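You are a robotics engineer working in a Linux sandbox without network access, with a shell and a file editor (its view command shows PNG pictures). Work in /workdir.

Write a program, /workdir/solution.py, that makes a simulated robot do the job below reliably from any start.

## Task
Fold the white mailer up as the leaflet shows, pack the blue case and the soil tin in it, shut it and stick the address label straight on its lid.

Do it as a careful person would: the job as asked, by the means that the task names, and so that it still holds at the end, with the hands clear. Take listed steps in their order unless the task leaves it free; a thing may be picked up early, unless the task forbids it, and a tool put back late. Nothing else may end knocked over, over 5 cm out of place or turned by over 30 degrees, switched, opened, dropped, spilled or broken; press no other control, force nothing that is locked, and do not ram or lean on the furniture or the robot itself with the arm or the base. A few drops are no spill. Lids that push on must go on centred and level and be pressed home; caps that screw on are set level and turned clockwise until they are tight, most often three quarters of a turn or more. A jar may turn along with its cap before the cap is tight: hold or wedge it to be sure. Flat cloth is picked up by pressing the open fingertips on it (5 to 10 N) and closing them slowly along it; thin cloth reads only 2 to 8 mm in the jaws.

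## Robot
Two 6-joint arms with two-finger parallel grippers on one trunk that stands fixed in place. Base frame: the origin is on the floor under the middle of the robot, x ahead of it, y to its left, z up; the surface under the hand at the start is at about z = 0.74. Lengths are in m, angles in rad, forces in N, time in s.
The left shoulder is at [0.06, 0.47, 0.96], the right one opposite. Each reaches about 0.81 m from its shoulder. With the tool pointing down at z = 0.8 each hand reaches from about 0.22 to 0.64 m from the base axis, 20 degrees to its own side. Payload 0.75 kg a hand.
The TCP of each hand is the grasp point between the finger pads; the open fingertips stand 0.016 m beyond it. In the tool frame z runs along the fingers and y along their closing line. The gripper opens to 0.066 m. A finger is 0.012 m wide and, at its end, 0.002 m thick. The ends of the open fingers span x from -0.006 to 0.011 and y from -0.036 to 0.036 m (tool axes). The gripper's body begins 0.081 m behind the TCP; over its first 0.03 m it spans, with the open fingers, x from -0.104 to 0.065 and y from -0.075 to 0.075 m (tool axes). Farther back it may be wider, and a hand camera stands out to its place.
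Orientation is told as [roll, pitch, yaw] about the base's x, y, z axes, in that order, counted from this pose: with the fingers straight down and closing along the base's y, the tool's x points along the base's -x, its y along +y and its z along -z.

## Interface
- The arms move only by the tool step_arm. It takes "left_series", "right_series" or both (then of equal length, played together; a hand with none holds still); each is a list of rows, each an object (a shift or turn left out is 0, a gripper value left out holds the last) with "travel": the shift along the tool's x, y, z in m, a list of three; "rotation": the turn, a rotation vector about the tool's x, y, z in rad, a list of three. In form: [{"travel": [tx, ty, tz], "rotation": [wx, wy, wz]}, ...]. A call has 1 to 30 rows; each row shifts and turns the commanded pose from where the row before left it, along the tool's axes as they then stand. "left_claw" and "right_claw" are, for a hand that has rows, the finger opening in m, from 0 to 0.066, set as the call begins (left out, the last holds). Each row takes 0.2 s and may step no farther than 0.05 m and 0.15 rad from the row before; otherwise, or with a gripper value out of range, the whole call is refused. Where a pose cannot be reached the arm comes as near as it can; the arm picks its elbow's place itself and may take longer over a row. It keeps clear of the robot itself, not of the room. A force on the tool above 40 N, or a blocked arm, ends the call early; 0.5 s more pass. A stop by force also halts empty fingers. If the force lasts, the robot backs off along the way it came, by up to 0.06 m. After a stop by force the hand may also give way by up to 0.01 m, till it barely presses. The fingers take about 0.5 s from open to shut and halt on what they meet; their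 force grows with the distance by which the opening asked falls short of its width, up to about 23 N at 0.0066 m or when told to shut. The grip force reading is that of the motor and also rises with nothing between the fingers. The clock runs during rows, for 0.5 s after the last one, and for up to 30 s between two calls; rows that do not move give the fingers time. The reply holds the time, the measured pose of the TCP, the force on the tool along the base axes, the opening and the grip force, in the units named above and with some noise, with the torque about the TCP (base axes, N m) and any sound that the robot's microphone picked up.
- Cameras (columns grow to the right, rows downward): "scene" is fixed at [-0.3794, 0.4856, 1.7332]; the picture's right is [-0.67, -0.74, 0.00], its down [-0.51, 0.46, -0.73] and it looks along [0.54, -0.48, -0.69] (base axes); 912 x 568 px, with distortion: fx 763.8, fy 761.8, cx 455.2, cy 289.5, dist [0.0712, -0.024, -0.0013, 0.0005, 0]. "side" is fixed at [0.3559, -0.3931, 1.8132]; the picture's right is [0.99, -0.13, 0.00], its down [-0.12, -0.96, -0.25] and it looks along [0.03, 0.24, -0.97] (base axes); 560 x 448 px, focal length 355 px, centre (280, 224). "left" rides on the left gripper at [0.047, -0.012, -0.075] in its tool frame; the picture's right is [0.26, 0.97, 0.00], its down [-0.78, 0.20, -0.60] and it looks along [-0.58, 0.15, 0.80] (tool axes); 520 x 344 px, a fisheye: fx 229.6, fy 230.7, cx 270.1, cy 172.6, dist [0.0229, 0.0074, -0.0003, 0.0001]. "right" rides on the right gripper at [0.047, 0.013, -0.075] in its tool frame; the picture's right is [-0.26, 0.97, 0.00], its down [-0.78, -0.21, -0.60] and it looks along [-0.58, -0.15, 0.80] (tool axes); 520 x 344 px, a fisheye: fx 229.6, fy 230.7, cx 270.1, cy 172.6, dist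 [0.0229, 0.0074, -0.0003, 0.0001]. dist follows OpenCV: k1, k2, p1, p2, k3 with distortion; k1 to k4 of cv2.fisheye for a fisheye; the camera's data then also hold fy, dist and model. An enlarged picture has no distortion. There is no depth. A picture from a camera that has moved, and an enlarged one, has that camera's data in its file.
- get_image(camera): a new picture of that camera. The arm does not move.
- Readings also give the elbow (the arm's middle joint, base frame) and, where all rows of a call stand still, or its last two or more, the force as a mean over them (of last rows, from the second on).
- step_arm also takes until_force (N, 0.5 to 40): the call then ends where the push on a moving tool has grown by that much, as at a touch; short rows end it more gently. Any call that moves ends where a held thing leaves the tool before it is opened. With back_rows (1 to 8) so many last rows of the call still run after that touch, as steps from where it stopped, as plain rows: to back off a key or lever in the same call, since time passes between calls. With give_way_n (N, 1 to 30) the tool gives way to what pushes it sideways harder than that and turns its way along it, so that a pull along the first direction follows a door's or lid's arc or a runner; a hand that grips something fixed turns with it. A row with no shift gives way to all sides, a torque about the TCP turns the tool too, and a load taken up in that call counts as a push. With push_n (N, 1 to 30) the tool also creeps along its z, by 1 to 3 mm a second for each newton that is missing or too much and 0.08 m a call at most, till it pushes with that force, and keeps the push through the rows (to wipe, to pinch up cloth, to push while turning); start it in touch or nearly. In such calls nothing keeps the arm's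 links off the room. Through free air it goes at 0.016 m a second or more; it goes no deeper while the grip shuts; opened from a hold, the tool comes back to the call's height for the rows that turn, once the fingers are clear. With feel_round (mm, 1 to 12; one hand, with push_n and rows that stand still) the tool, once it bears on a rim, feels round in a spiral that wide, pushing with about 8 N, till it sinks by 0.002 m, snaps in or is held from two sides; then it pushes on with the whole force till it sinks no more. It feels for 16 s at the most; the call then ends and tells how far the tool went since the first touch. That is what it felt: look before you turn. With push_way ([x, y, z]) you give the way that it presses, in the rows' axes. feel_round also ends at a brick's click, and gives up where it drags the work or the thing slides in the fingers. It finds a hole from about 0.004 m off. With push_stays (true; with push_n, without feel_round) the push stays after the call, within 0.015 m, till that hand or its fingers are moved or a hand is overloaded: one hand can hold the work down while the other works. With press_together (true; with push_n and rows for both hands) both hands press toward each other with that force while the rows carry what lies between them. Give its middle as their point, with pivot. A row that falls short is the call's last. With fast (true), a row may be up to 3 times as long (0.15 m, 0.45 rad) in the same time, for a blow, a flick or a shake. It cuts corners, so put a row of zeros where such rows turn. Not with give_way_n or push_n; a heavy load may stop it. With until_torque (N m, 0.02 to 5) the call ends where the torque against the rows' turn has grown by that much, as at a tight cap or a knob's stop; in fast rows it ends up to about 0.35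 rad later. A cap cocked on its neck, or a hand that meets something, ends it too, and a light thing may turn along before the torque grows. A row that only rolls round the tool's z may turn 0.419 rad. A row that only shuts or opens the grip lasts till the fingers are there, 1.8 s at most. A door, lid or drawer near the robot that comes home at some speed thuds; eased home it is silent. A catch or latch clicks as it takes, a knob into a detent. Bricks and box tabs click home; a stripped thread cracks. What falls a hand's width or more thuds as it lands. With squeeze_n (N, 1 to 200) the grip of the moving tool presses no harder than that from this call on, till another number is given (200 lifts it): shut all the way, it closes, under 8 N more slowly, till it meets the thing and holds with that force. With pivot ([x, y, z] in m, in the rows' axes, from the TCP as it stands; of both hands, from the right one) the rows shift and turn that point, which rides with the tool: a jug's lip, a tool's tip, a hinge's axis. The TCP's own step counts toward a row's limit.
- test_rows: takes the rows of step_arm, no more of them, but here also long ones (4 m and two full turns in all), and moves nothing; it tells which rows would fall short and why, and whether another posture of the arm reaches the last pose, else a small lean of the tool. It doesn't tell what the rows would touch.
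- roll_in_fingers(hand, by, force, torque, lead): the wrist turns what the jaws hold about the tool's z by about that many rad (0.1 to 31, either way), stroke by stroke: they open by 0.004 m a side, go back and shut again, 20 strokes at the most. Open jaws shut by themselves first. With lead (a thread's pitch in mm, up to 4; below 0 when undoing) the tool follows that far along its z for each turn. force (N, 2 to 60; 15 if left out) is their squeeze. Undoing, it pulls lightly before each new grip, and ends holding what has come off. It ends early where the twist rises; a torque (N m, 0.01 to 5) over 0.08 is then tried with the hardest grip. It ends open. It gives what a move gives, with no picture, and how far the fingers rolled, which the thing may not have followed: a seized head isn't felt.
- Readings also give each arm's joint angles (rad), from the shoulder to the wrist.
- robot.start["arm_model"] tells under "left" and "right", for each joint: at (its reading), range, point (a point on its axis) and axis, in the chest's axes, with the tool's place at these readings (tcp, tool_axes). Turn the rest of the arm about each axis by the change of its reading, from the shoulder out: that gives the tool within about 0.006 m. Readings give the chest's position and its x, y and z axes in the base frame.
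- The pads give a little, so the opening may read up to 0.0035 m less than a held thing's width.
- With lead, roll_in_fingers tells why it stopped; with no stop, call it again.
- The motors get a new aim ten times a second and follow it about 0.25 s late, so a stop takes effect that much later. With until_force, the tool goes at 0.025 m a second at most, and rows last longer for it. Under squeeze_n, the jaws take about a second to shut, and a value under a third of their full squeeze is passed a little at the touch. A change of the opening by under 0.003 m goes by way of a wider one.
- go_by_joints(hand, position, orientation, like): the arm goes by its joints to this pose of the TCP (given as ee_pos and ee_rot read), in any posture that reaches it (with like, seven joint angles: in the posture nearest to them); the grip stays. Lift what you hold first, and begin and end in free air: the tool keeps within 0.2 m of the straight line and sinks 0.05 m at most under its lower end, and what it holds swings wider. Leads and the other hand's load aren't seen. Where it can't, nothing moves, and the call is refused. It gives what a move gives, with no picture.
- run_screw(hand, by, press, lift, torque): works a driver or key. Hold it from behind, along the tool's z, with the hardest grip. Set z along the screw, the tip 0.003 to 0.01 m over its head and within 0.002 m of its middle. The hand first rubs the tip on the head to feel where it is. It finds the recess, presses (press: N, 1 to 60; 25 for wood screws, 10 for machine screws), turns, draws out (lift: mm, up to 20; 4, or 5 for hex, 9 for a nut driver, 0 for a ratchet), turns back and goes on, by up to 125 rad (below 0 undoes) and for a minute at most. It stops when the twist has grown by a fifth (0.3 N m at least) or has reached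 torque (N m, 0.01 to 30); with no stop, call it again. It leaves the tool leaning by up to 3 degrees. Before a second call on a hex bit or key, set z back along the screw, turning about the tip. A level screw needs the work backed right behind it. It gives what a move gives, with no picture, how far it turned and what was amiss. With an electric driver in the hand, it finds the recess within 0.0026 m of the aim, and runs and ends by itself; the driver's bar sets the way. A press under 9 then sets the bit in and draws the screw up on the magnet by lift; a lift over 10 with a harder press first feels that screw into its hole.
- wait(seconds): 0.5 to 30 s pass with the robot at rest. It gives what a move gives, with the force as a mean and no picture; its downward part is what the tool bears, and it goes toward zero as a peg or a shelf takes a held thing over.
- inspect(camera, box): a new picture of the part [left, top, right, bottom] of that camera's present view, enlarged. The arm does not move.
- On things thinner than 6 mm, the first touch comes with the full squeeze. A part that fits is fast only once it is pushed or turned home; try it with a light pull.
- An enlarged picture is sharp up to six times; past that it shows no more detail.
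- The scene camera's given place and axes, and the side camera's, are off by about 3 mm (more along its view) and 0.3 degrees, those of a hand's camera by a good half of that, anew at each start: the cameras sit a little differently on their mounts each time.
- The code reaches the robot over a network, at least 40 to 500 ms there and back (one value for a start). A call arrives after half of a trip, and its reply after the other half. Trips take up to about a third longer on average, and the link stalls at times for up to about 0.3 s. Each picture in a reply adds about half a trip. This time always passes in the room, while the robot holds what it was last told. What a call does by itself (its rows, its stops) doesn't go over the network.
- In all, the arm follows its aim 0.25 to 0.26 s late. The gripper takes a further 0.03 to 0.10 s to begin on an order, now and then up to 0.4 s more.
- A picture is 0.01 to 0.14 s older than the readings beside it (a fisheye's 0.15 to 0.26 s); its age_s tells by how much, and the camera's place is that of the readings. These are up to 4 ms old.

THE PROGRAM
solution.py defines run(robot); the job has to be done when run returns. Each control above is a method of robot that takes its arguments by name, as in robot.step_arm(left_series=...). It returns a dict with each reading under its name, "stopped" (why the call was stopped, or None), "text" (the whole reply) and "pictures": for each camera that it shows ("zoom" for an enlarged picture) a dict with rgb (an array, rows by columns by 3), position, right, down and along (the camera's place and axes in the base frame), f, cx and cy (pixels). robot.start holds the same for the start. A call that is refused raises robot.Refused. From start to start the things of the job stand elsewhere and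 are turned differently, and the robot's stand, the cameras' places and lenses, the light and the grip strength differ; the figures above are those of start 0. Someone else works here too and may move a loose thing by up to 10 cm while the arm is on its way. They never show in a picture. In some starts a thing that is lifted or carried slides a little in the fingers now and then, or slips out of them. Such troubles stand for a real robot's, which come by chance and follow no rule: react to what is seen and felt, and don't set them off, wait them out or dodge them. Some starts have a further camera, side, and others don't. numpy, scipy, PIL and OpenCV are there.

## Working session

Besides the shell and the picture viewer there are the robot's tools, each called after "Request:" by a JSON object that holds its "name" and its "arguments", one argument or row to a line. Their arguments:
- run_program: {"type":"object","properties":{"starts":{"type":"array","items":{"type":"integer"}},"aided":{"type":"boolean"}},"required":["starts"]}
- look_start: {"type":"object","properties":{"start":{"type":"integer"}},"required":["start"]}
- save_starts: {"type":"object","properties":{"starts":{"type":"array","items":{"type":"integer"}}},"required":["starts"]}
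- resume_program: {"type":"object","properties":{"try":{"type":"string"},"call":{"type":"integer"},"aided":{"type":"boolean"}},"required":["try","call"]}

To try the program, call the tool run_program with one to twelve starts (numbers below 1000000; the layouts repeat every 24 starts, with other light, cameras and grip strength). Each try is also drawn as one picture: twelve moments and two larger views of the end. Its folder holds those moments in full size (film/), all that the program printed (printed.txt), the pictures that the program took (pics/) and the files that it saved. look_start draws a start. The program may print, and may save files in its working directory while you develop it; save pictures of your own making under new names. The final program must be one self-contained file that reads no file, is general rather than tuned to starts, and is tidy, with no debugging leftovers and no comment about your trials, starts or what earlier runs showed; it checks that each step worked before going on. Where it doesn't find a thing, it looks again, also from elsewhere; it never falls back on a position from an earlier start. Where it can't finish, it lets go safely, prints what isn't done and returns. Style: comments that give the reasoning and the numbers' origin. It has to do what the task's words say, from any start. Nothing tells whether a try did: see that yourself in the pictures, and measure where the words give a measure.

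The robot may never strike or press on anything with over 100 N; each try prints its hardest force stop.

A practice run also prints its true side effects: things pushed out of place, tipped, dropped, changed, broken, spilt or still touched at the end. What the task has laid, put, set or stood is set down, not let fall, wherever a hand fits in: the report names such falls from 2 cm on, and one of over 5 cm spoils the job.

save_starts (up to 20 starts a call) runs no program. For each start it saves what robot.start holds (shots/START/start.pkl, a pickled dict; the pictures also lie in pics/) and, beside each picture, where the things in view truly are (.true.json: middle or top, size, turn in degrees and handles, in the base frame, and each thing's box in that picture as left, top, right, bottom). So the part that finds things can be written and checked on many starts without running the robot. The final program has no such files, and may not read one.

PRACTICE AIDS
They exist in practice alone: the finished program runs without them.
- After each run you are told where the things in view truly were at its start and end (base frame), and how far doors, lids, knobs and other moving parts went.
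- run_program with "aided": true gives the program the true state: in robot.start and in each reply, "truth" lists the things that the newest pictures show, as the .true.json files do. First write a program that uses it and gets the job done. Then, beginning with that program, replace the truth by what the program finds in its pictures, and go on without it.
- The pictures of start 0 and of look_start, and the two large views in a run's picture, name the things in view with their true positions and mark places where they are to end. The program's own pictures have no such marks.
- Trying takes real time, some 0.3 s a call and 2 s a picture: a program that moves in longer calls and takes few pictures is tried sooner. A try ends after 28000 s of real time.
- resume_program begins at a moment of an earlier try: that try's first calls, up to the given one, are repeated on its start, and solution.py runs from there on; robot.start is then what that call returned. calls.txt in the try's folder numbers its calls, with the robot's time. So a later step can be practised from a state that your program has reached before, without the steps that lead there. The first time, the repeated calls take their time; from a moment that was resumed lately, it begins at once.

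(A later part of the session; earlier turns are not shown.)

```bash
cd /workdir; cat src/p8*.py src/p9*.py
```

```text
# ---------------------------------------------------------------------------------------------
# Planning: no one place suits all steps, so the mailer is slid to where the next ones fit
# ---------------------------------------------------------------------------------------------

# The places considered: x, y and yaw, in steps of 10 mm and 10 degrees.
PLACES = grid(np.arange(250, 491, 10), np.arange(-200, 201, 10), np.arange(-180, 180, 10))
LATTICE = (25, 41, 36)
FLOOR_CORNERS = grid([-85, 85], [-45, 45], [0])


class Rehearsal(Rig):
    """Goes through moves without the robot, and notes the poses and the room that they take."""

    def __init__(self, rig):
        vars(self).update(vars(rig), frame=Pose(), attempt=0)
        self.hands = {s: copy.copy(hand) for s, hand in rig.hands.items()}
        self.case, self.tin = copy.copy(rig.case), copy.copy(rig.tin)
        self.mailer = rig.mailer.but(dict(x=0, y=0, yaw=0))
        self.poses, self.solids = {}, [self.mailer.points()]

    def follow(self, paths, times, **options):
        for (hand, _, claw, _), path in paths.items():
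            hand = self.hands[hand.side]
            hand.goal, hand.gap = path[-1], hand.gap if claw is None else claw
            for pose in path:
                # Poses within about 15 mm and 10 degrees of each other count as one.
                key = (hand.side, *np.rint(pose.p / 15), *np.rint(5 * pose.R.ravel()))
                if key not in self.poses:
                    self.poses[key] = (hand, pose)
                    self.solids.append(pose(gripper_points(hand.gap)))

    def fly(self, hand, pose, claw=None):
        self.follow({hand.to(claw=claw): stack([pose])}, None)

    def arrive(self, *moves):
        self.go(*moves)

    def skip(self, *args, **options):
        pass

    look = wait = require = skip

    def fits(self, places):
        """For each place of the mailer: is all that was noted in reach and clear of other things?"""
        frames = flat(*np.transpose(places))
        good = self.ground.table[self.ground.cell(frames(FLOOR_CORNERS))].all(1)
        for hand, pose in self.poses.values():
            good[good] = hand.leeway(frames[good] @ pose) > 0
        solids = np.vstack(self.solids)
        solids = np.maximum(solids[solids[:, 2].argsort()], (-np.inf, -np.inf, 0))
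        lowest = solids[np.unique(np.rint(solids[:, :2] / 8), axis=0, return_index=True)[1]]
        for part in range(20):
            good[good] = self.ground.above(frames[good](lowest[part::20])).min(1) >= 0
        return good


def place_of(rig):
    return np.array([rig.mailer["x"], rig.mailer["y"], wrap(rig.mailer["yaw"])])


def shift_to(rig, places):
    return wrap(places - place_of(rig), np.array([1e4, 1e4, 360]))


def rehearse(rig, step):
    trials = [Rehearsal(rig) for _ in step.ways]
    for trial, way in zip(trials, step.ways):
        way(trial)
    return trials


def best_place(rig, steps, good):
    """Of the good places, that which suits the longest run of the steps, with 20 mm to spare if it can."""
    scores = []
    for step in steps:
        trials = rehearse(rig, step)
        fits = np.array([trial.fits(PLACES[good]) for trial in trials])
        if not fits.any():
            break
        rig, good[good] = trials[fits.sum(1).argmax()], fits.any(0)
        spare = distance_transform_edt(good.reshape(LATTICE), sampling=(10, 10, 14)).ravel()
        scores.append(np.minimum(spare, 20) + 0.02 * spare)
    if not scores:
        raise Stuck(f"there is no room to {steps[0].name}")
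    return PLACES[np.argmax(10 * (scores[0] > 0) * len(scores) + sum(scores))]


def handles(rig):
    """Pairs of moves that press both hands on the mailer, far enough apart to turn it as well."""
    mailer = rig.mailer
    spots = [(89.5 * s, -20, 60) if mailer["outer", s] > 80 else (138 * s, 0, CARD) if mailer["outer", s] < 5
             else (65 * s, 0, CARD) for s in SIDES]
    if mailer["front"] < 5 and mailer["back"] < 5:
        spots += [(0, 180, CARD), (0, -95, CARD)]
    for pair in itertools.permutations(np.array(spots), 2):
        out = unit((pair[0] - pair[1]) * (1, 1, 0))
        along = np.cross(Z, out)
        yield [rig.hands[s].to(fingertip(spot, turn(along, 17 * s) @ tool(-Z, along, s * out), ZERO, 20), claw=20, push=-5 * Z)
               for s, spot in zip(SIDES, pair)]


def tolls(rig):
    """For each pair of handles, what it costs to slide the mailer through each place."""
    free = Rehearsal(rig).fits(PLACES).reshape(LATTICE)
    frames, prices = flat(*PLACES.T), []
    for moves in handles(rig):
        trial = Rehearsal(rig)
        trial.solids = []
        for move in moves:
            trial.fly(move.hand, move.poses[0], move.claw)
            trial.fly(move.hand, move.poses[0] + 60 * Z)
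        tips = frames(np.array([move.poses[0].p for move in moves]))
        # The arms must not cross, and the table has to bear the fingertips.
        good = (unit(tips[:, 1] - tips[:, 0])[:, 1] > 0.55) & rig.ground.table[rig.ground.cell(tips)].all(1)
        good[good] = trial.fits(PLACES[good])
        prices.append(1 + 30 * ~free + 2 * ~minimum_filter(free, (3, 3, 1)) + 100 * ~good.reshape(LATTICE))
    return np.reshape(prices, (len(prices), -1))


def costs_to(target, prices):
    price, cost = prices.min(0).reshape(LATTICE), np.where((PLACES == target).all(1), 0, np.inf).reshape(LATTICE)
    for _ in range(sum(LATTICE)):
        cost = np.minimum(cost, price + minimum_filter(cost, 3, mode=("nearest", "nearest", "wrap")))
    return cost.ravel()


def next_leg(rig, prices, cost):
    """The handles and the end of the straight leg, up to 150 mm and 45 degrees, that gains most."""
    here, shifts = place_of(rig), shift_to(rig, PLACES)
    gains = cost < max(cost[np.abs(shifts).sum(1).argmin()], 0.5)
    near = np.flatnonzero(gains & (np.abs(shifts) <= (150, 150, 45)).all(1))
    passed = np.rint((here + shifts[near, None] * np.linspace(0, 1, 12)[:, None] - PLACES[0]) / 10).astype(int)
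    passed = np.ravel_multi_index(tuple(np.moveaxis(passed, -1, 0)), LATTICE, mode=("clip", "clip", "wrap"))
    length = np.abs(shifts[near]).max(1) / 10 + 0.01 * np.linalg.norm(shifts[near], axis=1)
    totals = cost[near] + 0.7 * length * prices[:, passed].mean(-1) + prices[:, passed[:, 0]] + 5 * (cost[near] > 0)
    pair, end = np.unravel_index(totals.argmin(), totals.shape)
    return list(handles(rig))[pair], here + shifts[near[end]]


def slide(rig, moves, end):
    rig.approach(*[hover(move, 60) for move in moves])
    press(rig, *moves)
    way = [rig.frame.inverse() @ flat(*(place_of(rig) + share * shift_to(rig, end))) for share in sweep(0, 1, 1 / 6)]
    drags = []
    for hand, (pose,), _, push in moves:
        shift = (way[-1] @ pose).p - pose.p
        # About 3 N overcome the table's friction.
        drags.append(hand.to(*[part @ pose for part in way], push=push + 3 * shift / max(np.linalg.norm(shift), 10)))
    rig.go(*drags, step=10, swing=4, hold=1)
    # The soft arms fall short, so they go on by as much again, and lift from where they truly are.
    short = {hand: (rig.goal(hand).p - rig.where(hand).p) * (1, 1, 0) for hand in rig.hands.values()}
    rig.go(*[hand.to(rig.goal(hand) + shift) for hand, shift in short.items()], step=3, hold=1)
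    rig.go(*[hand.to(rig.where(hand) + 10 * Z, rig.where(hand) + 60 * Z, push=ZERO) for hand in short])
    rig.expect(dict(zip(("x", "y", "yaw"), end)))
    rig.look(hands=short)


def make_room(rig, steps):
    """Returns a way to do the first of the steps, after sliding the mailer if none fits where it lies."""
    trials = dict(zip(steps[0].ways, rehearse(rig, steps[0])))

    def fitting(place):
        return next((way for way, trial in trials.items() if trial.fits([place])[0]), None)

    if way := fitting(place_of(rig)):
        return way
    prices = tolls(rig)
    # Most steps need the lid to point away from the robot.
    target = best_place(rig, steps, (np.abs(PLACES[:, 2] + 90) <= 40) & (prices.min(0) < 100))
    cost = costs_to(target, prices)
    for leg in range(10):
        slide(rig, *next_leg(rig, prices, cost))
        miss, way = np.abs(shift_to(rig, target) / (7, 7, 3)).max(), fitting(place_of(rig))
        if miss < (1 + 0.3 * leg if way else 0.6):
            rig.withdraw()
            return way or fitting(target)
    raise Setback("the mailer will not slide to its place")


# ---------------------------------------------------------------------------------------------
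# The job
# ---------------------------------------------------------------------------------------------

# Where the left hand looks at the blank from (the right one mirrors it): place, fingers, closing
# line and mount. They differ in every joint, so that each joint's reading error can be told apart.
LOOKOUTS = (((330, 170, 150), (0, -0.3, -1), X, -Y), ((430, 120, 130), (0.25, -0.25, -1), Y, -X),
            ((300, 70, 140), (0.1, 0, -1), Y, X), ((400, 200, 170), (0, -0.8, -0.6), X, Y),
            ((330, 130, 130), (-0.3, 0.25, -1), Y, X), ((400, 30, 130), (0.3, -0.4, -1), Y, X))


def survey(rig):
    """Finds the blank, calibrates arms and cameras on its outline, and maps what stands round it."""
    for hand in rig.hands.values():
        rig.take_aim(hand, rig.parking(hand))
        hand.goal = hand.pose()
        rig.park(hand)
    wide = [rig.picture(name) for name in rig.wide]
    rig.mailer = locate(wide, rig.mailer.but(dict(x=380, y=0)), 260, 180)
    views = [view for view in (rig.zoom(name, rig.mailer.points()) for name in rig.wide) if view]
    fit(views, rig.mailer, dict(x=30, y=30, yaw=10))
    rig.frame = Pose()
    for s, hand in rig.hands.items():
        views.append(rig.picture(hand.name))
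        for lookout in LOOKOUTS:
            place, fingers, closing, bulk = np.array(lookout) * (1, -s, 1)
            rig.fly(hand, Pose(place, tool(fingers, closing, bulk)))
            views.append(rig.picture(hand.name))
        wide += [rig.picture(name) for name in rig.wide]        # now the arm hides other things
        rig.park(hand)
    fit(views, rig.mailer, dict(x=10, y=10, yaw=2), (40, 30, 20, 12, 8, 5, 3, 3, 2), calibrate=True)
    for hand in rig.hands.values():
        found, shown = agreement([view for view in views if view.camera.hand is hand], rig.mailer)
        rig.require(found > max(0.55 * shown, 150), f"the {hand.name} hand's pictures of the blank do not agree")
    views = wide + [view for view in views if view.camera.hand]
    for thing, side in ((rig.case, 1), (rig.label, -1)):
        score, thing.frame = spot(views, thing, (430, -320 * side), 300, thing.frame.p[2])
        rig.require(score > 0.3, f"the {thing.name} is not to be seen")
    rig.tin.frame = rig.case.frame      # it shares the board; a closer look will find it
    rig.ground.carve(views + list(rig.wide.values()), rig.mailer, rig.case, rig.label)
    rig.look()


# `ways` are the choices for what happens at the mailer; `fetch` comes before that, elsewhere.
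# Afterwards the `creases` are measured, `check` looks at the loose things, and `done` judges.
Step = namedtuple("Step", "name ways done creases fetch check", defaults=((), None, None))


def steps_of_job():
    def bend(name, ways, least, *creases):
        return Step(name, ways, lambda rig: all(rig.mailer[crease] > least for crease in creases), creases)

    def pack(name):
        def with_thing(function):
            return lambda rig: function(rig, getattr(rig, name))
        return Step(f"pack the {name}", [with_thing(set_down)], with_thing(lambda rig, thing: thing.placed), (),
                    with_thing(pick_up), with_thing(check_packed))

    word, steps, walls = {1: "right", -1: "left"}, [], (("outer", 1), ("outer", -1))
    for s in SIDES:
        steps += [bend(f"lift the {word[s]} back ear", [partial(prise, side=h, flap=BACK_EAR[s], slant=12) for h in (s, -s)],
                       4, ("back ear", s)),
                  bend(f"lift the {word[s]} side wall", [partial(prise, side=s, flap=INNER[s])], 4, ("inner", s))]
    steps += [bend(f"fold the {word[s]} back ear", [partial(fold_back_ear, s=s)], 68, ("back ear", s)) for s in SIDES]
    steps += [bend("lift the front wall", [partial(prise, side=s, flap=FRONT[s]) for s in (-1, 1)], 4, "front"),
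              bend("fold the front wall", [partial(fold_front, s=s) for s in (-1, 1)], 74, "front")]
    steps += [bend(f"fold the {word[s]} front ear", [partial(fold_front_ear, s=s)], 68, ("front ear", s)) for s in (-1, 1)]
    return steps + [
        Step("roll one side wall", [partial(roll_first, s=s) for s in SIDES], lambda rig: len(open_sides(rig)) < 2,
             ("back", *walls)),
        Step("roll the other side wall", [roll_second], lambda rig: not open_sides(rig), walls),
        pack("case"), pack("tin"),
        bend("crease the tuck flap", [crease_tuck], 40, "tuck"),
        bend("crease the wings", [crease_wings], 88, ("wing", 1), ("wing", -1)),
        bend("crease the lid", [crease_lid], 12, "lid"),
        bend("shut the lid", [shut], 84, "lid"),
        Step("square the walls", [square_up], lambda rig: rig.squared, ("lid",)),
        Step("stick the label on", [lay_label], lambda rig: rig.label.placed, (), fetch_label, check_labelled),
        Step("wipe the label down", [wipe_label], lambda rig: rig.wiped, ("lid",))]


def put_back(rig):
    hand, thing, taken, _ = rig.load
    pose = rig.frame.inverse() @ taken
    rig.fly(hand, pose + 35 * Z)
    press(rig, hand.to(pose, push=-2 * Z))
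    rig.load = None
    let_go(rig, hand, min(hand.gap + 16, 66))


def back_off(rig, trouble):
    """Gets the hands free of the card after a setback."""
    if rig.load and (isinstance(trouble, Slipped) or rig.load.hand.gap < rig.load.thing.size[2] - 1):
        under = rig.load.hand.pose().p * (1, 1, 0)
        if rig.load.thing is not rig.label:
            rig.load.thing.frame = Pose(under + support(rig, under) * Z, rig.load.thing.frame.R)
        rig.load = None
    for hand in rig.hands.values():
        hand.goal, loaded = hand.pose(), rig.load and rig.load.hand is hand
        if cKDTree(rig.mailer.points()).query(hand.goal.p)[0] < 50 or hand.goal.p[2] < 60:
            with suppress(Setback):
                let_go(rig, hand, None if loaded else min(hand.gap + 14, 66), 55)
    if rig.load and rig.load.thing is not rig.label:
        put_back(rig)
    for hand in rig.hands.values():
        rig.fly(hand, rig.frame.inverse() @ rig.parking(hand))


def review(rig, step):
    rig.look(*step.creases)
    if step.check and not rig.load:
        step.check(rig)
        rig.withdraw()


def work(rig, steps):
    """Takes the first step that isn't done, until none is left or one has failed too often."""
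    tries = Counter()
    while todo := [step for step in steps if not step.done(rig)]:
        step = todo[0]
        rig.attempt = tries[step.name]
        tries[step.name] += 1
        if rig.attempt == 5:
            raise Stuck(f"five tries did not {step.name}")
        try:
            way = step.ways[0] if rig.load else make_room(rig, todo)
            if step.fetch and not rig.load:
                step.fetch(rig)
            way(rig)
            rig.withdraw()
            review(rig, step)
        except Setback as trouble:
            print(f"Trying again to {step.name}: {trouble}.")
            for mend in (partial(back_off, rig, trouble), partial(review, rig, step)):
                with suppress(Setback):
                    mend()


def run(robot):
    rig, steps = Rig(robot), steps_of_job()
    try:
        for last in (False, False, True):
            try:
                survey(rig)
                break
            except Setback as trouble:
                if last:
                    raise Stuck(trouble)
        work(rig, steps)
    except Stuck as trouble:
        print(f"Giving up: {trouble}. Not done: {', '.join(step.name for step in steps if not step.done(rig))}.")
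    with suppress(Setback):
        if rig.load:
            put_back(rig)
        for hand in rig.hands.values():
            rig.park(hand)
```

```bash
cd /workdir; cat dev/hook.py dev/tr.sh dev/ed.py dev/env.py dev/build.py; cat solution.py; ls runs | tail -30; nproc
```

```text
"""dev only: runs src with logging, checkpoints and optional truth correction"""
import sys,pickle,time,glob,traceback,os; sys.path.insert(0,'/workdir/dev')
import build; S=build.module()
import numpy as np, cv2
np.set_printoptions(suppress=True,precision=1,linewidth=200)
NAMES={'back wall':'back','front wall':'front','lid':'lid','tuck flap':'tuck','lid tuck flap':'tuck'}
for w,s in (('right',1),('left',-1)):
    for a,b in (('outer wall','outer'),('wall top','rim'),('inner wall','inner'),('back ear','back ear'),('front ear','front ear'),('lid wing','wing')): NAMES[f'{w} {a}']=(b,s)
def short(k): return {'back':'BW','front':'FW','lid':'L','tuck':'T'}.get(k,k) if isinstance(k,str) else 'rl'[k[1]<0]+{'outer':'O','rim':'R','inner':'I','back ear':'BE','front ear':'FE','wing':'W'}[k[0]]
def getstate(v):
    d={k:getattr(v,k) for k in('camera','shake','lens','told','q') if hasattr(v,k)}; d['png']=cv2.imencode('.png',v.rgb,[cv2.IMWRITE_PNG_COMPRESSION,1])[1]; return d
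def setstate(v,d):
    S.View.__init__(v,dict(position=[0,0,0],right=S.X,down=S.Y,along=S.Z,rgb=cv2.imdecode(d.pop('png'),1)),S.Camera()); v.__dict__.update(d)
S.View.__getstate__=getstate; S.View.__setstate__=setstate
S.Rig.__getstate__=lambda r:{k:v for k,v in r.__dict__.items() if k!='robot'}
def I(v): return ' '.join(str(int(round(x))) for x in v)
class Spy:
    def __init__(s,robot,n=0):
        s.r=robot; s.start=robot.start; s.Refused=robot.Refused; s.n=n; s.T={}; s.things={}; s.rig=None; s.t=robot.start.get('t',0); s.f=open('trace.txt','w'); s.shown={}; s.take(robot.start); s.views=[]; s.pics=0
    def take(s,r):
        for t in r.get('truth',[]):
            n=t['name']
            if 'now' in t and n.startswith('white mailer '): s.T[NAMES.get(n[13:],n)]=(t['now'],s.n)
            s.things[n]=dict(t,n=s.n)
    def place(s):
        T=s.things; m=T.get('white mailer')
        if not m: return None
        P=[(0,0)];W=[m['centre'][:2]]
        for n,p in(('left outer wall',(-93,0)),('right outer wall',(93,0)),('front wall',(0,-59)),('back wall',(0,59))):
            t=T.get('white mailer '+n)
            if t and t['n']==m['n']: P.append(p);W.append(t['pivot'][:2])
        P=np.array(P)@[1,1j];W=np.array(W)@[1e3,1e3j]
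        e=((W-W.mean())*np.conj(P-P.mean())).sum()+4000*np.exp(1j*np.radians(m['yaw']));e/=abs(e);o=W.mean()-e*P.mean()
        return np.array([o.real,o.imag,np.degrees(np.angle(e))])
    def log(s,x,show=False):
        s.f.write(x+'\n'); s.f.flush()
        if show: print(x)
    def __getattr__(s,name):
        fn=getattr(s.r,name)
        def call(**k):
            where=[f'{f.name}:{f.lineno}' for f in traceback.extract_stack() if f.filename=='sol.py' and f.name not in('run','work','play','follow','go','<lambda>','<listcomp>','<genexpr>','picture','zoom')]
            try: r=fn(**k)
            except s.Refused as e: s.log(f'-- REFUSED {name} {where} {e}',True); raise
            s.n+=1; s.take(r); s.t=r.get('t',s.t)
            if name in('get_image','inspect'): s.pics+=1; s.log(f'{s.n} {name} {k["camera"]}'); return r
            o=f'{s.n} t{s.t:.0f} '+'>'.join(where[-3:]); g=s.rig
            if g:
                for h in g.hands.values():
                    if h.name+'_series' in k or k.get('hand')==h.name or np.abs(h.push).sum():
                        h.read(r); p=g.where(h).p; o+=f' |{h.name[0]} {I(p)} e {I(p-g.goal(h).p)} F {I(g.frame.R.T@r[h.name+"_wrist_force"])} g{h.gap:.1f}'
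            p=s.place(); o+=' ||'
            if p is not None and (np.abs(p-s.shown.get('p',0))>(1.5,1.5,.8)).any(): s.shown['p']=p; o+=f' box {I(p)}'
            if p is not None and s.things['white mailer']['tilt']: o+=f' tilt{s.things["white mailer"]["tilt"]}'
            for c,(v,n) in s.T.items():
                if abs(v-s.shown.get(c,0))>1.5: s.shown[c]=v; o+=f' {short(c)}={v:.0f}'
            s.log(o)
            for l in r['text'].split('\n'):
                if l and not l.startswith(('t:','left_','right_','chest','left joints','right joints')): s.log('   >> '+l[:200])
            return r
        return call
class Done(Exception): pass
def run(robot,trust=False,tries=3,upto=None,resume=None,start=None,until=1e9,before=None):
    open('sol.py','w').write(build.text()); spy=Spy(robot,resume[1] if resume else 0); count={}
    R=S.Rig; init,look,picture,zoom,find,room,fit,backoff=R.__init__,R.look,R.picture,R.zoom,S.find,S.make_room,S.fit,S.back_off
    def _init(r,robot): init(r,robot); spy.rig=r
    def keep(f):
        def g(r,*a):
            v=f(r,*a)
            if v: v.n=spy.n; spy.views.append(v)
            return v
        return g
    def dump(kind,**k): pickle.dump(dict(k,views=spy.views,T=spy.T,place=spy.place(),things=spy.things,n=spy.n),open(f'{kind}{spy.n}.pkl','wb'))
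    def _look(r,*creases,**k):
        spy.views=[]; prior=r.mailer; t0=time.process_time(); err=None
        try: look(r,*creases,**k)
        except S.Setback as e: err=e
        dump('look',prior=prior,creases=creases,got=r.mailer,hands=k.get('hands'))
        p=spy.place(); o=f'   LOOK {I(S.place_of(r))}'+(' FAILED' if err else ''); fix={}
        if p is not None:
            d=S.wrap(S.place_of(r)-p,np.array([1e4,1e4,360])); o+=f' err {d}'
            if err or (np.abs(d)>(9,9,3)).any(): fix.update(zip(('x','y','yaw'),p))
        for c in creases:
            o+=f' {short(c)}={r.mailer[c]:.0f}'
            if c in spy.T:
                v,n=spy.T[c]; o+=f'({v:.0f}{"?" if n<spy.n-3 else ""})'
                if abs(v-r.mailer[c])>5 and n>=spy.n-3: fix[c]=v
        a,b=S.agreement(spy.views,r.mailer); o+=f' agree {a:.0f}/{b} cpu {time.process_time()-t0:.1f}'
        spy.log(o+(' WRONG' if fix else ''),bool(fix))
        if trust: r.expect(fix); r.frame=r.mailer.frame()
        elif err: raise err
    def _find(r,thing,*a,**k):
        spy.views=[]; prior=thing.frame; err=None
        try: find(r,thing,*a,**k)
        except S.Setback as e: err=e
        dump('find',prior=prior,thing=thing,mailer=r.mailer); t=spy.things.get(thing.name); o=f'   FIND {thing.name} {thing.frame.p}'+(' FAILED' if err else ''); bad=err
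        if t:
            c=1e3*np.array(t['centre'])-S.TABLE-thing.size[2]/2*S.Z; d=thing.frame.p-c; o+=f' err {d} yaw {S.wrap(np.degrees(np.arctan2(thing.frame.R[1,0],thing.frame.R[0,0]))-t["yaw"],180):.0f}'; bad=err or np.abs(d).max()>9
            if trust and bad: thing.frame=S.flat(c[0],c[1],t['yaw'])+min((0,3,8,75),key=lambda z:abs(z-c[2]))*S.Z; err=None
        spy.log(o,bool(bad))
        if err: raise err
    def _fit(views,shape,*a,**k):
        out=fit(views,shape,*a,**k)
        if k.get('calibrate'): spy.log('   CAL '+' '.join(f'{h.name} {np.degrees(h.offset)}' for h in spy.rig.hands.values()))
        return out
    def ck(r): pickle.dump((r,spy.T,spy.things),open(f'ck{spy.n}.pkl','wb'))
    def _room(r,steps):
        n=steps[0].name; count[n]=count.get(n,0)+1; ck(r)
        spy.log(f'== {spy.n} t{spy.t:.0f} {n}'+(f' #{count[n]}' if count[n]>1 else ''),count[n]>1)
        if count[n]>tries or n==upto or spy.t>until: raise Done(n)
        n0=spy.n; t0=time.process_time(); way=room(r,steps)
        if spy.n>n0: ck(r); spy.log(f'== {spy.n} t{spy.t:.0f} slid to {I(S.place_of(r))} cpu {time.process_time()-t0:.0f}')
        spy.log(f'   way {steps[0].ways.index(way)}'); return way
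    def _back(r,e): spy.log(f'   SETBACK {e}'); backoff(r,e)
    R.__init__,R.look,R.picture,R.zoom,S.find,S.make_room,S.fit,S.back_off=_init,_look,keep(picture),keep(zoom),_find,_room,_fit,_back
    try:
        if resume:
            d=resume[0] if '_' in resume[0] else resume[0]+'_*'
            r,spy.T,spy.things=pickle.load(open(glob.glob(f'/workdir/runs/{d}/ck{resume[1]}.pkl')[0],'rb')); r.robot=spy; spy.rig=r
            if before: before(r)
            def fake(x,robot): x.__dict__.update(r.__dict__); spy.rig=x
            R.__init__=fake; S.survey=lambda r:None
        S.run(spy)
    except Done as e: print('HALT at',e)
    except Exception: spy.log(traceback.format_exc()[-1500:],True)
    spy.log(f'END calls {spy.n} t {spy.t:.0f} pics {spy.pics} '+' '.join(f'{short(c)}={v:.0f}' for c,(v,n) in spy.T.items() if abs(v)>2),True)
#!/bin/bash
# tr.sh run from to : trace lines between two calls
f=$(ls -d /workdir/runs/$1*|head -1)/trace.txt
awk -v a=$2 -v b=$3 '{ if ($1 ~ /^[0-9]+$/) n=$1+0; if (n>=a && n<=b) print }' $f | grep -v "get_image\|inspect" | sed -E 's/[a-z_]+:[0-9]+>([a-z_]+:[0-9]+>[a-z_]+:[0-9]+ )/\1/; s/ \|\|$//' | cut -c1-${4:-190}
import glob
def sub(p,*pairs):
    p=glob.glob('/workdir/src/'+p+'*')[0] if '/' not in p else p; s=open(p).read()
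    for a,b in zip(pairs[::2],pairs[1::2]):
        assert s.count(a)==1,(p,a,s.count(a)); s=s.replace(a,b)
    open(p,'w').write(s)
def cut(p,a,b,new):
    "replace from the start of a up to the start of b (None: the end)"
    p=glob.glob('/workdir/src/'+p+'*')[0]; s=open(p).read(); assert s.count(a)==1,(a,s.count(a)); i=s.index(a); j=len(s) if b is None else s.index(b,i+1)
    open(p,'w').write(s[:i]+new+s[j:])
import sys,pickle,json,time,glob,os; sys.path.insert(0,'/workdir/dev')
import build; S=build.module(); globals().update({k:v for k,v in S.__dict__.items() if k[0]!='_'})
np.set_printoptions(suppress=True,precision=1,linewidth=200)
def overlay(view,shape,reach=3,size=None):
    im=view.rgb[...,::-1].copy(); m=match(view,shape,shape.frames(),reach)
    if len(m.points):
        for u,f,o in zip(view.pixels(m.points),m.found,m.open):
            if abs(u).max()<3000: cv2.circle(im,tuple(np.rint(u*4).astype(int).tolist()),6,(0,0,255) if f else (0,255,255) if o else (255,128,0),-1,shift=2)
    return im
def sheet(ims,path='/tmp/a.png',cols=3,size=(520,344)):
    ims=[cv2.resize(i,size,interpolation=cv2.INTER_AREA) for i in ims]; ims+=[np.zeros_like(ims[0])]*(-len(ims)%cols)
    cv2.imwrite(path,np.vstack([np.hstack(ims[i:i+cols]) for i in range(0,len(ims),cols)]))
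import glob,types,sys
def text(): return ''.join(open(f).read() for f in sorted(glob.glob('/workdir/src/p*.py'))).rstrip()+'\n'
def module():
    if 'sol' in sys.modules: return sys.modules['sol']
    m=types.ModuleType('sol'); sys.modules['sol']=m; t=text()
    import linecache; linecache.cache['sol.py']=(len(t),None,t.splitlines(True),'sol.py')
    exec(compile(t,'sol.py','exec'),m.__dict__); return m
if __name__=='__main__': open('/workdir/solution.py','w').write(text())
import sys; sys.path.insert(0,'/workdir/dev')
import hook
def run(robot): hook.run(robot,trust=True,tries=2)
059_start14
060_start14
061_start14
062_start14
063_start14
064_start14
065_start14
066_start14
067_start14
068_start14
069_start14
070_start14
071_start14
072_start14
073_start14
074_start14
075_start14
076_start14
077_start0
077_start13
077_start15
077_start3
078_start14
078_start19
078_start3
078_start7
079_start12
079_start14
079_start3
079_start8
2
```

```bash
cd /workdir; cat dev/B.py | cut -c1-260; cat dev/bot.py | cut -c1-240
```

```text
from L import *
def M(t,k=.62): return k*np.radians(9+.42*t)
def overfold(b,h,n,big,toward,tw=0,to=168,dwell=1,t1=14,k=.28,down=13,rest=88,share=.6):
    c,out,L=FLAP(n); o=OTHER[h]; r=43; Rr=lambda t:upright(out,big,t,tw,toward); R=Rr(10); b.skip=(n,)
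    lo={h:corner(R,out,50)}; e=c+out*(L+7); e[2]=ZT[h]-1.5
    b.go(**{h:[(e+65*Z,R),e+8*Z]},claw={h:50},pt=lo,push={h:(0,0,0)}); b.go(**{h:e},pt=lo,step=4,hold=1)
    def mv(P,t,g,f=1,**kw):
        a=np.radians(t); F=f*M(t,k)/r*1e3*(Z*np.cos(a)-out*np.sin(a)); lo={h:corner(R,out,g)}
        b.go(**{h:P,o:stay(b,o)},pt=lo,claw={h:g},push={h:F,o:-share*F*[1,1,0]-down*Z},ramp=True,**kw); b.show(f'{n}{t}',pt=lo)
    U=lambda t:c+out*(L*np.cos(np.radians(t))-9)+Z*max(ZT[h]-3,L*np.sin(np.radians(t))-11)
    mv([U(t) for t in (10,20,30,40,50)],50,50,step=9)
    mv([U(60)]+arc(c,out,r,63,90),90,50,step=9)
    P=arc(c,out,r,90,130); mv([P[0]]+[(p,Rr(10+(t1-10)*(i+1)/len(P))) for i,p in enumerate(P)],130,26,step=12)
    mv(arc(c,out,r,130,to),to,26,step=12,hold=5*dwell)
    P=arc(c,out,r+2,to,80); mv(P,80,26,f=0,step=15)
    b.go(**{h:P[-1]+30*Z+12*out},pt={h:corner(R,out,26)},step=20); setA(b,**{n:rest}); b.skip=(); b.show('rest')
def swing(b,h,to=150,r=42,z=36,dwell=3):
    s=SG[h]; n=h[0].upper()+'FE'; b.skip=(n,)
    def P(f,up=0):
        Q=rz(s*f); return P3(b,h,s*90,-62,z+up)+Q@[s*r,0,0],Q@tool(-Z,Y,s*X)
    b.fly(**{h:P(0,45)},claw={h:30}); b.go(**{h:P(0)},step=15)
    b.go(**{h:P(0)},claw={h:0},hold=3); b.show('gripped',[h])
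    for F in ((15,30,45),(60,75,90),(105,120,135,to)):
        b.go(**{h:[P(f) for f in F]},step=15,rstep=.14,hold=0 if F[-1]<to else 5*dwell); b.show('swung',[h])
    b.go(**{h:[P(f) for f in np.linspace(to,88,5)[1:]]},rstep=.14); setA(b,**{n:85})
    b.go(**{h:P(88)},claw={h:20},hold=1); b.go(**{h:P(88,55)}); b.skip=(); b.show('ear')
def stage1(b):
    parks(b); lift(b,'right','RBE',Y,-Y,0,12); b.reframe()
    lift(b,'right','RIW',Y,-Y); b.reframe(); park(b,'right')
    lift(b,'left','LBE',Y,-Y,0,12); b.reframe(); lift(b,'left','LIW',Y,-Y); b.reframe(); park(b,'left')
    for h in ('right','left'):
        o=OTHER[h]; press(b,o,-SG[h]*72,20,22,flip=180); b.reframe()
        fold(b,h,h[0].upper()+'BE',Y,-Y,0,to=165,rest=85); park(b,h); unhold(b,o); park(b,o)
    drag(b,378,0,-90); parks(b); b.show('stage1')
def floor(b,h,x,y,F=12,gap=10):
    R=lean(90+90*SG[h],27,180); b.fly(**{h:((x+SG[h]*45,y,110),R)}); hold(b,h,(x,y),90+90*SG[h],27,180,gap=gap,F=F,up=75); b.reframe()
def leave(b,h): unhold(b,h,up=100); p,R=b.tip(h,TIP,True); b.go(**{h:(SG[h]*170,0,130)})
def stage2(b):
    b.fly(left=((-40,-80,120),tool(-Z,Y,-X)))
    lift(b,'left','FW',-X,-X); b.reframe(); b.go(left=(-70,-90,100))
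    floor(b,'right',40,16,13)
    overfold(b,'left','FW',-X,-X,12); b.reframe()
    swing(b,'left'); b.go(left=(-170,-20,130)); leave(b,'right')
    floor(b,'left',-32,5); swing(b,'right'); b.go(right=(170,-20,130)); leave(b,'left'); b.show('stage2')
def earp(b,h,th,phi,r=38,e=40):
    s=SG[h]; W=rx(th)@ry(-s*phi)
    return P3(b,h,s*90,59,1.5)+W@[s*e,r,0]
def stage3(b,to=92,phi=112,k=.35):
    h,o='left','right'; R=pose(1,17,10); p=P3(b,o,32,0,3.5)
    b.fly(right=(p+[20,-20,95],R),claw={o:0}); b.go(right=p+8*Z); b.go(right=p,step=4,push={o:(0,0,-13)},hold=1); b.reframe(); b.show('holder')
    crank2(b)
def Rt(t,f=83): return rx(t)@ry(f-90)@rx(-t)@pose(-1,0,min(-8+t,22+(t-30)*.1))
def crank2(b,to=86,phi=95):
    h,o='left','right'; b.skip=('LBE',)
    def F(t):
        ps=np.radians(t+45); return .25/.054*np.array([0,-np.sin(ps),np.cos(ps)])
    b.fly(left=((-120,60,120),Rt(0))); grip(b,h,earp(b,h,0,83,39,38),Rt(0),N=200,back=50)
    for T in ((6,12),(21,30),(40,50,60),(70,80,90)):
        f=F(T[-1]); setA(b,BW=T[0]-10)
        if T[0]==40: b.go(left=stay(b,h),claw={h:0},kw={'squeeze_n':11},hold=2); b.show('soft',[h])
        b.go(**{h:[(earp(b,h,t,83,38,37),Rt(t)) for t in T],o:stay(b,o)},step=6,push={h:f,o:-.7*f*[0,1,0]-13*Z},ramp=True); b.show('crank')
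    setA(b,BW=to); t=90
    for i in range(3):
        if hasattr(b,'dry'): break
        e=to-ang(b,'back wall')
        if abs(e)<1.5: break
        t+=e; b.go(left=earp(b,h,t,83,38,37),step=4,hold=1); b.show('trim',[h])
    b.go(left=stay(b,h),claw={h:0},kw={'squeeze_n':200},hold=2); b.show('firm',[h])
    p=stay(b,o); b.go(right=[p+10*Z,p+[12,-5,66],p+[130,-15,76]],push={o:(0,0,0)}); b.show('alone')
    p,R=b.tip(h,TIP,True); c=np.array([-90,59,0])
    b.go(left=[(c+rz(f)@(p-c),rz(f)@R) for f in (phi-83,)],push={h:(0,0,-6)},hold=2,ramp=True); b.show('twisted'); b.reframe()
def ears2(b):
    for h in ('left','right'):
        o=OTHER[h]; floor(b,o,SG[o]*25,50,gap=30); swing(b,h); b.fly(**{h:((SG[h]*170,-10,130),lean(90+90*SG[h],20,180))}); leave(b,o)
def pass1(b,h,y=-18):
    s=SG[h];out=s*X;S=h[0].upper();b.skip+=(S+'IW',S+'WT',S+'OW');H=[h];P=lambda *a:[P3(b,h,s*x,y,z) for x,z in a]
    R=pose(s,10,5);lo={h:corner(R,out,50)}
    b.go(**{h:[(P((223,110))[0],R)]+P((223,9))},claw={h:50},pt=lo,push={h:(0,0,0)})
    b.go(**{h:P((223,1.5))},pt=lo,step=4,hold=1)
    b.go(**{h:P((210,2),(203,18),(194,30),(178,50))},pt=lo,step=9);b.show('r1',H,lo)
    b.go(**{h:P((158,70),(128,90),(96,98))},pt=lo,step=14);b.show('r2',H,lo)
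    lo={h:corner(R,out,32)}
    b.go(**{h:[(p,pose(s,20,5)) for p in P((78,97),(62,88),(50,72))]},pt=lo,step=12,claw={h:32},hold=5);b.show('r3',H,lo)
    b.go(**{h:P((70,100),(110,135),(200,140))},pt=lo,step=30);b.show('r4',H,lo)
def pass2(b,h,y=-18):
    s=SG[h];out=s*X;S=h[0].upper();H=[h];P=lambda *a:[P3(b,h,s*x,y,z) for x,z in a]
    R=pose(s,20,5);hi={h:corner(R,-out,66)}
    b.go(**{h:[(P((160,125))[0],R)]+P((155,82))},claw={h:66},pt=hi)
    b.go(**{h:P((120,85),(85,88),(62,84),(50,74))},pt=hi,step=12);b.show('v1',H,hi)
    for gap,o,x,z in((58,18,46,60),(52,12,48,46),(44,5,55,33),(38,0,59,20),(32,0,65,10)):
        R=pose(s,o,5);hi={h:tipof(R,-out,gap)}
        b.go(**{h:(P((x,z))[0],R)},claw={h:gap},pt=hi,step=7);b.show('v',H,hi)
    b.go(**{h:P((87,12))},claw={h:0},step=3,hold=2);b.show('squeezed',H)
    b.go(**{h:P((89,12))},claw={h:16},hold=1)
    b.go(**{h:P((89,72))},step=20); b.go(**{h:P((88,70))},claw={h:3},hold=1)
    b.go(**{h:P((88,61))},step=3,push={h:(0,0,-8)},hold=2); b.show('press',H)
    b.go(**{h:P((88,80))},push={h:(0,0,0)})
def holdside(b,h,y=-18,F=8,fwd=5):
    s=SG[h]; R=pose(s,0,fwd); p=P3(b,h,s*89.5,y,38)
    b.go(**{h:[(p+45*Z,R),p]},claw={h:28},step=20)
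    b.go(**{h:p},claw={h:0},hold=3); b.go(**{h:p},push={h:(0,0,-F)},hold=1); b.show('holds',[h]); b.reframe()
def unside(b,h):
    p=stay(b,h); b.go(**{h:p},claw={h:28},push={h:(0,0,0)},hold=1); b.go(**{h:[p+45*Z,p+[SG[h]*80,0,90]]})
if __name__=='__main__':
    b=Dry(390,0,-90);parks(b);b.A=dict(RBE=85,LBE=85,RIW=10,LIW=10,FW=82,LFE=85,RFE=85);b.acc=None;stage3(b);pass1(b,'right');pass2(b,'right')
import sys; sys.path.insert(0,'/workdir/dev')
from arm import *
import pickle, time, cv2
from util import project
import geo,os
from scipy.spatial import cKDTree
np.set_printoptions(suppress=True,linewidth=200,precision=1)
STIFF=np.array([80,200,190,20,100,50.])
class Bot:
    def __init__(s,robot,state=None):
        s.r=robot; s.last=robot.start; s.calls=0
        if state:
            s.__dict__.update(state)
            for a in s.arm.values(): a.read(robot.start)
        else:
            s.arm={h:Arm(robot.start,h) for h in HANDS}
            s.cams={k:{a:b for a,b in v.items() if a!='rgb'} for k,v in robot.start['pictures'].items()}
            s.o=np.zeros(3); s.Rb=np.eye(3)
        s.pics=[]; s.st0=pickle.load(open('/workdir/shots/14/start.pkl','rb'))
    def save(s,name):
        pickle.dump({k:v for k,v in s.__dict__.items() if k not in('r','pics','last','st0')},open(name+'.pkl','wb'))
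    def frame(s,x,y,yaw): s.o=np.array([x,y,740.]); s.Rb=rz(yaw)
    def reframe(s,say=False):
        T={t['name']:t for t in s.last['truth']};m=T['white mailer'];P=[(0,0)];W=[m['centre'][:2]]
        for n,p in(('left outer wall',(-93,0)),('right outer wall',(93,0)),('front wall',(0,-59)),('back wall',(0,59))):
            if 'white mailer '+n in T: P.append(p);W.append(T['white mailer '+n]['pivot'][:2])
        P=np.array(P)@[1,1j];W=np.array(W)@[1e3,1e3j]
        e=((W-W.mean())*np.conj(P-P.mean())).sum()+4000*np.exp(1j*np.radians(m['yaw']));e/=abs(e);o=W.mean()-e*P.mean()
        s.frame(o.real,o.imag,np.degrees(np.angle(e)))
        if say: print(f'frame {o.real:.1f} {o.imag:.1f} {np.degrees(np.angle(e)):.1f}')
    def tip(s,h,pt=TIP,wanted=False):
        p,R=s.arm[h].wanted() if wanted else s.arm[h].pose()
        return s.Rb.T@(p+R@pt-s.o),s.Rb.T@R
    def line(s,h,keys,pt,step,rstep):
        p,R=s.tip(h,pt,True); out=[]
        for k in keys:
            q,Q=(k if isinstance(k,tuple) and len(k)==2 else (k,R)); q=np.array(q,float)
            w=rotvec(R.T@Q); n=max(1,int(np.ceil(max(np.linalg.norm(q-p)/step,np.linalg.norm(w)/rstep)-1e-6)))
            out+=[(p+(q-p)*i/n,R@turn(w*i/n)) for i in range(1,n+1)]; p,R=q,Q
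        return out
    def go(s,step=30,rstep=.11,hold=0,claw={},pt={},learn=False,kw={},push={},ramp=False,**t):
        for h,a in s.arm.items(): a.push0=getattr(a,'push',np.zeros(3)).copy() if ramp else None
        for h,F in push.items(): s.arm[h].push=s.Rb@np.array(F,float)
        paths={}
        for h,keys in t.items():
            if not isinstance(keys,list): keys=[keys]
            k=np.array(pt.get(h,TIP),float)
            paths[h]=[(s.o+s.Rb@(p-R@k),s.Rb@R) for p,R in s.line(h,keys,k,step,rstep)]
        n=max(len(v) for v in paths.values())
        Q={}
        for h,v in paths.items():
            a=s.arm[h]; q=a.goal+a.offset; L=[q]
            for p,R in v:
                q,miss=a.ik(p,R,q); L.append(q)
                if miss>1: print('MISS',h,round(miss),s.Rb.T@(p-s.o)); raise SystemExit
            L=np.array(L)-a.offset
            u=np.linspace(0,len(v),n+1)[1:]
            L=np.array([np.interp(u,np.arange(len(L)),L[:,j]) for j in range(6)]).T
            Q[h]=np.r_[L,[L[-1]]*hold] if hold else L
        s.check(Q,claw)
        s.play(Q,claw,learn,kw); s.save(f'c{s.calls}')
    def solve(s,h,p,R):
        a=s.arm[h]; q,miss=a.solve(p,R)
        if miss>1 or abs(q[5])>3.02: print('MISS fly',h,round(miss),np.degrees(q)); raise SystemExit
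        return q-a.offset
    def fly(s,claw={},pt={},**t):
        G={h:s.solve(h,s.o+s.Rb@(np.array(p,float)-R@np.array(pt.get(h,TIP),float)),s.Rb@R) for h,(p,R) in t.items()}
        n=1
        for h,q in G.items():
            a=s.arm[h]; a.push=np.zeros(3); P=[a.fk(a.goal+(q-a.goal)*u) for u in np.linspace(0,1,9)]
            n=max(n,int(np.ceil(8*max(max(np.linalg.norm(A[0]-B[0])/42,np.linalg.norm(rotvec(A[1].T@B[1]))/.135) for A,B in zip(P,P[1:])))))
        Q={h:np.linspace(s.arm[h].goal,q,n+1)[1:] for h,q in G.items()}
        s.check(Q,claw); s.play(Q,claw,True); s.save(f'c{s.calls}')
    def check(s,Q,claw):
        n=len(next(iter(Q.values()))); hh=tb=1e3
        for i in range(n):
            C={}
            for h,a in s.arm.items():
                C[h]=geo.cloud(*a.fk((Q[h][i] if h in Q else a.q)+a.offset),claw.get(h,a.claw))
                tb=min(tb,C[h][:sum(len(v) for v in geo.BODY.values()),2].min()-740)
            hh=min(hh,cKDTree(C['left']).query(C['right'],distance_upper_bound=30)[0].min())
        if hh<12 or tb<6: print(f'  !! hands {hh:.0f} table {tb:.0f}')
        if hh<5 or tb<0: raise SystemExit
    def play(s,Q,claw={},learn=False,kw={}):
        rows={};info={}
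        for h,L in Q.items():
            a=s.arm[h]; at=a.q.copy(); lead=a.lead.copy(); aims=[]; way=np.zeros(6)
            F1=getattr(a,'push',np.zeros(3)); F0=getattr(a,'push0',None); F0=F1 if F0 is None else F0; a.push0=None
            for i,q in enumerate(L):
                F=F0+(F1-F0)*(i+1)/len(L); d=q-at; up=d>7e-4; dn=d<-7e-4
                lead=np.where(up,-a.lag_up,np.where(dn,-a.lag_down,lead))
                way=np.where(up,np.maximum(way,0)+d,np.where(dn,np.minimum(way,0)+d,way))
                at=np.where(up|dn,q,at); aims.append(a.fk(q+lead+a.fk(q,True)[2][:3].T@F/1e3/STIFF))
            rows[h]=aims; a.lead=lead; a.goal=L[-1].copy(); info[h]=way
        # split rows that are too long
        cur={h:s.arm[h].aim for h in Q}; out={h:[] for h in Q}
        for i in range(len(next(iter(rows.values())))):
            m=1
            for h in Q:
                p,R=cur[h];q,T=rows[h][i]; m=max(m,int(np.ceil(max(np.linalg.norm(q-p)/49,np.linalg.norm(rotvec(R.T@T))/.148))))
            for h in Q:
                p,R=cur[h];q,T=rows[h][i]; w=rotvec(R.T@T)/m
                for k in range(m):
                    out[h].append({'travel':((R@turn(w*k)).T@(q-p)/m/1e3).tolist(),'rotation':w.tolist()})
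                cur[h]=rows[h][i]
        n=len(next(iter(out.values())))
        for i in range(0,n,30):
            args=dict(kw)
            for h in Q:
                args[h+'_series']=out[h][i:i+30]
                if h in claw: args[h+'_claw']=claw[h]/1e3; s.arm[h].claw=claw[h]
            s.last=s.r.step_arm(**args); s.calls+=1
            for a in s.arm.values(): a.read(s.last)
            if s.last['stopped']:
                print('STOP',s.last['stopped'])
                for h in Q: a=s.arm[h]; a.aim=a.told; a.goal=a.q.copy(); a.lead[:]=0
                if 'held thing' in s.last['stopped']:
                    import re; k=int(re.search(r'row (\d+)',s.last['stopped'])[1])+i
                    k=min(int(k*len(next(iter(Q.values())))/n),len(next(iter(Q.values())))-1)
                    return s.play({h:L[k:] for h,L in Q.items()},claw,learn,kw)
                if 'until_force' not in kw: s.show('stopped'); raise SystemExit
                return
            for l in s.last['text'].split('\n'):
                if not l.startswith(('t:','left_','right_','chest','left joints','right joints')): print('   >>',l)
                if 'out of reach' in l: s.show('short'); raise SystemExit
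        for h in Q:
            a=s.arm[h]; a.aim=cur[h]
            if learn:
                e=a.q-(a.goal+a.lead); w=info[h]
                d=np.where(abs(w)>.006,.8*(a.q-a.goal),0); a.lag_up=a.lag_up+d; a.lag_down=a.lag_down+d; a.lead=a.lead-d
    def show(s,tag='',hs=HANDS,pt={}):
        o=f'{s.calls} t{s.last["t"]} {tag}'
        for h in hs:
            k=np.array(pt.get(h,TIP),float);p=s.tip(h,k)[0]
            o+=f' | {h[0]} {p.round().astype(int)} e{(p-s.tip(h,k,True)[0]).round().astype(int)} F{(s.Rb.T@s.arm[h].force).round().astype(int)} g{s.arm[h].gap:.1f}'
        print((o+' ||'+s.truth()).replace('  ',' ').replace('[ ','['))
    def truth(s):
        o=''
        for t in s.last.get('truth',[]):
            n=t['name']
            if n=='white mailer':
                o+=f' box{(s.Rb.T@(1e3*np.array(t["centre"])-s.o)).round().astype(int)}{t["yaw"]:.0f}'+(f' tilt{t["tilt"]}' if t['tilt'] else '')
            elif 'now' in t and abs(t['now'])>.5 and not any(k in n for k in getattr(s,'mute',())): o+=' '+''.join(w[0] for w in n.split()[2:]).upper()+f'={t["now"]:.0f}'
        return o
    def snap(s,cam='scene',at=(0,30,40),size=260):
        if cam in HANDS:
            r=s.r.get_image(camera=cam); im=r['pictures'][cam]['rgb']
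        else:
            c=s.cams[cam]; P=(s.o+s.Rb@np.array(at,float))/1e3; u=project(c,P); k=c['f']*size/1e3/np.linalg.norm(P-c['position'])
            r=s.r.inspect(camera=cam,box=[int(max(0,u[0]-k)),int(max(0,u[1]-k*.62)),int(u[0]+k),int(u[1]+k*.62)]); im=r['pictures']['zoom']['rgb']
        s.calls+=1; s.add(im); s.save(f'c{s.calls}')
    def add(s,im):
        im=cv2.resize(im,(512,322),interpolation=cv2.INTER_AREA).copy(); cv2.putText(im,str(s.calls),(3,14),0,.5,(255,255,0)); s.pics.append(im)
        P=s.pics+[np.zeros_like(im)]*(-len(s.pics)%3)
        cv2.imwrite('/workdir/snap.png',np.vstack([np.hstack(P[i:i+3]) for i in range(0,len(P),3)])[...,::-1])
def start14(robot):
    b=Bot(robot); b.frame(324,5,-89.2)
    b.arm['left'].offset=np.radians([1.04,.9,-1.23,-3.68,1.57,-2.31]); b.arm['right'].offset=np.radians([-1.16,-.34,.47,3.25,-.28,.74])
    return b
def fing(sg,gap): return np.array([2.5,sg*(gap/2+1),16.])

def arc(c,u,r,a0,a1,n=None):
    n=n or int(abs(a1-a0)/12)+1
    return [np.array(c)+r*(np.cos(a)*np.array(u)+np.sin(a)*np.array([0,0,1])) for a in np.radians(np.linspace(a0,a1,n+1))[1:]]
def resume(robot,run,name):
    import glob
    if isinstance(name,int): name=f'c{name}'
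    return Bot(robot,pickle.load(open(glob.glob(f'/workdir/runs/{run}_*/{name}.pkl')[0],'rb')))
def handzoom(b,h,pt,half=45):
    c=b.cams[h]; a=b.arm[h]; p,R=Arm(b.st0,h).told
    u=project(c,(p+R@pt)/1e3)
    r=b.r.inspect(camera=h,box=[int(u[0]-half),int(u[1]-half),int(u[0]+half),int(u[1]+half)]); b.calls+=1
    b.add(r['pictures']['zoom']['rgb'][100:420])

def tool(z,y,big=None):
    """tool axes from finger direction z and (about) closing line y; big: side the big mount should be on"""
    z=np.array(z,float);z/=np.linalg.norm(z);y=np.array(y,float);y=y-z*(y@z);y/=np.linalg.norm(y);x=np.cross(y,z)
    if big is not None and x@big>0: x,y=-x,-y
    return np.c_[x,y,z]
def dirv(az,tilt): return lean(az,tilt)[:,2]
def tipof(R,toward,gap): return fing(1 if R[:,1]@np.array(toward,float)>0 else -1,gap)
X,Y,Z=np.eye(3)
def ang(b,name):
    v=[t['now'] for t in b.last['truth'] if t['name']=='white mailer '+name]
    return v[0] if v else np.nan

def pinch(b,h,at,out,angle,big,release=True,shut=53,twist=0):
    out=np.array(out,float);ax=np.cross(out,Z);H=[h]
    R0=turn(-ax*np.radians(2.4))@tool(-Z,out,big)
    hi={h:tipof(R0,-out,66)};p=np.array(at,float)-out*62.5+(3.7 if h=='right' else 2.8)*Z
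    b.go(**{h:[(p+40*Z,R0)]},claw={h:66},pt=hi,push={h:(0,0,0)})
    b.go(**{h:p+4*Z},pt=hi,step=12)
    b.go(**{h:p},pt=hi,step=2,push={h:(0,0,-11)},hold=1)
    hi={h:tipof(R0,-out,57)}
    b.go(**{h:p},pt=hi,step=2,claw={h:shut},hold=2)
    R1=turn(ax*np.radians(angle))@turn(out*np.radians(twist))@R0
    b.go(**{h:(p,R1)},pt=hi,rstep=.1); b.show('up',H,hi)
    if release: unpinch(b,h)
def unpinch(b,h):
    p,R=b.tip(h,TIP,True)
    b.go(**{h:p+3*Z},push={h:(0,0,0)},claw={h:min(66,b.arm[h].gap+8)},hold=1)
    b.go(**{h:p+3*Z-40*R[:,2]+10*Z},step=15)
def wall(th,r,off=0,x=0): return np.array([x,59,1.5])+rx(th)@[0,r,-off]
def both(b,h,out,tag):
    g=b.arm[h].gap;R=b.tip(h)[1]
    print(b.calls,tag,'in',b.tip(h,tipof(R,-out,g))[0],'edge',b.tip(h,tipof(R,out,g))[0],'g',round(g,1),'F',b.arm[h].force[2],b.truth())
def eargrip(th,phi,beta,r=16,y=30,sg=1):
    """tip place and tool axes for a grip on the right back ear: wall angle th, ear angle phi, tool beta degrees up the wall"""
    W=rx(th);E=W@ry(-phi);b_=np.radians(beta)
    p=np.array([90,59,1.5])+E@[r,y,0]
    return p,tool(-E@[np.cos(b_),np.sin(b_),0],E@Z,big=sg*E@Y)
```

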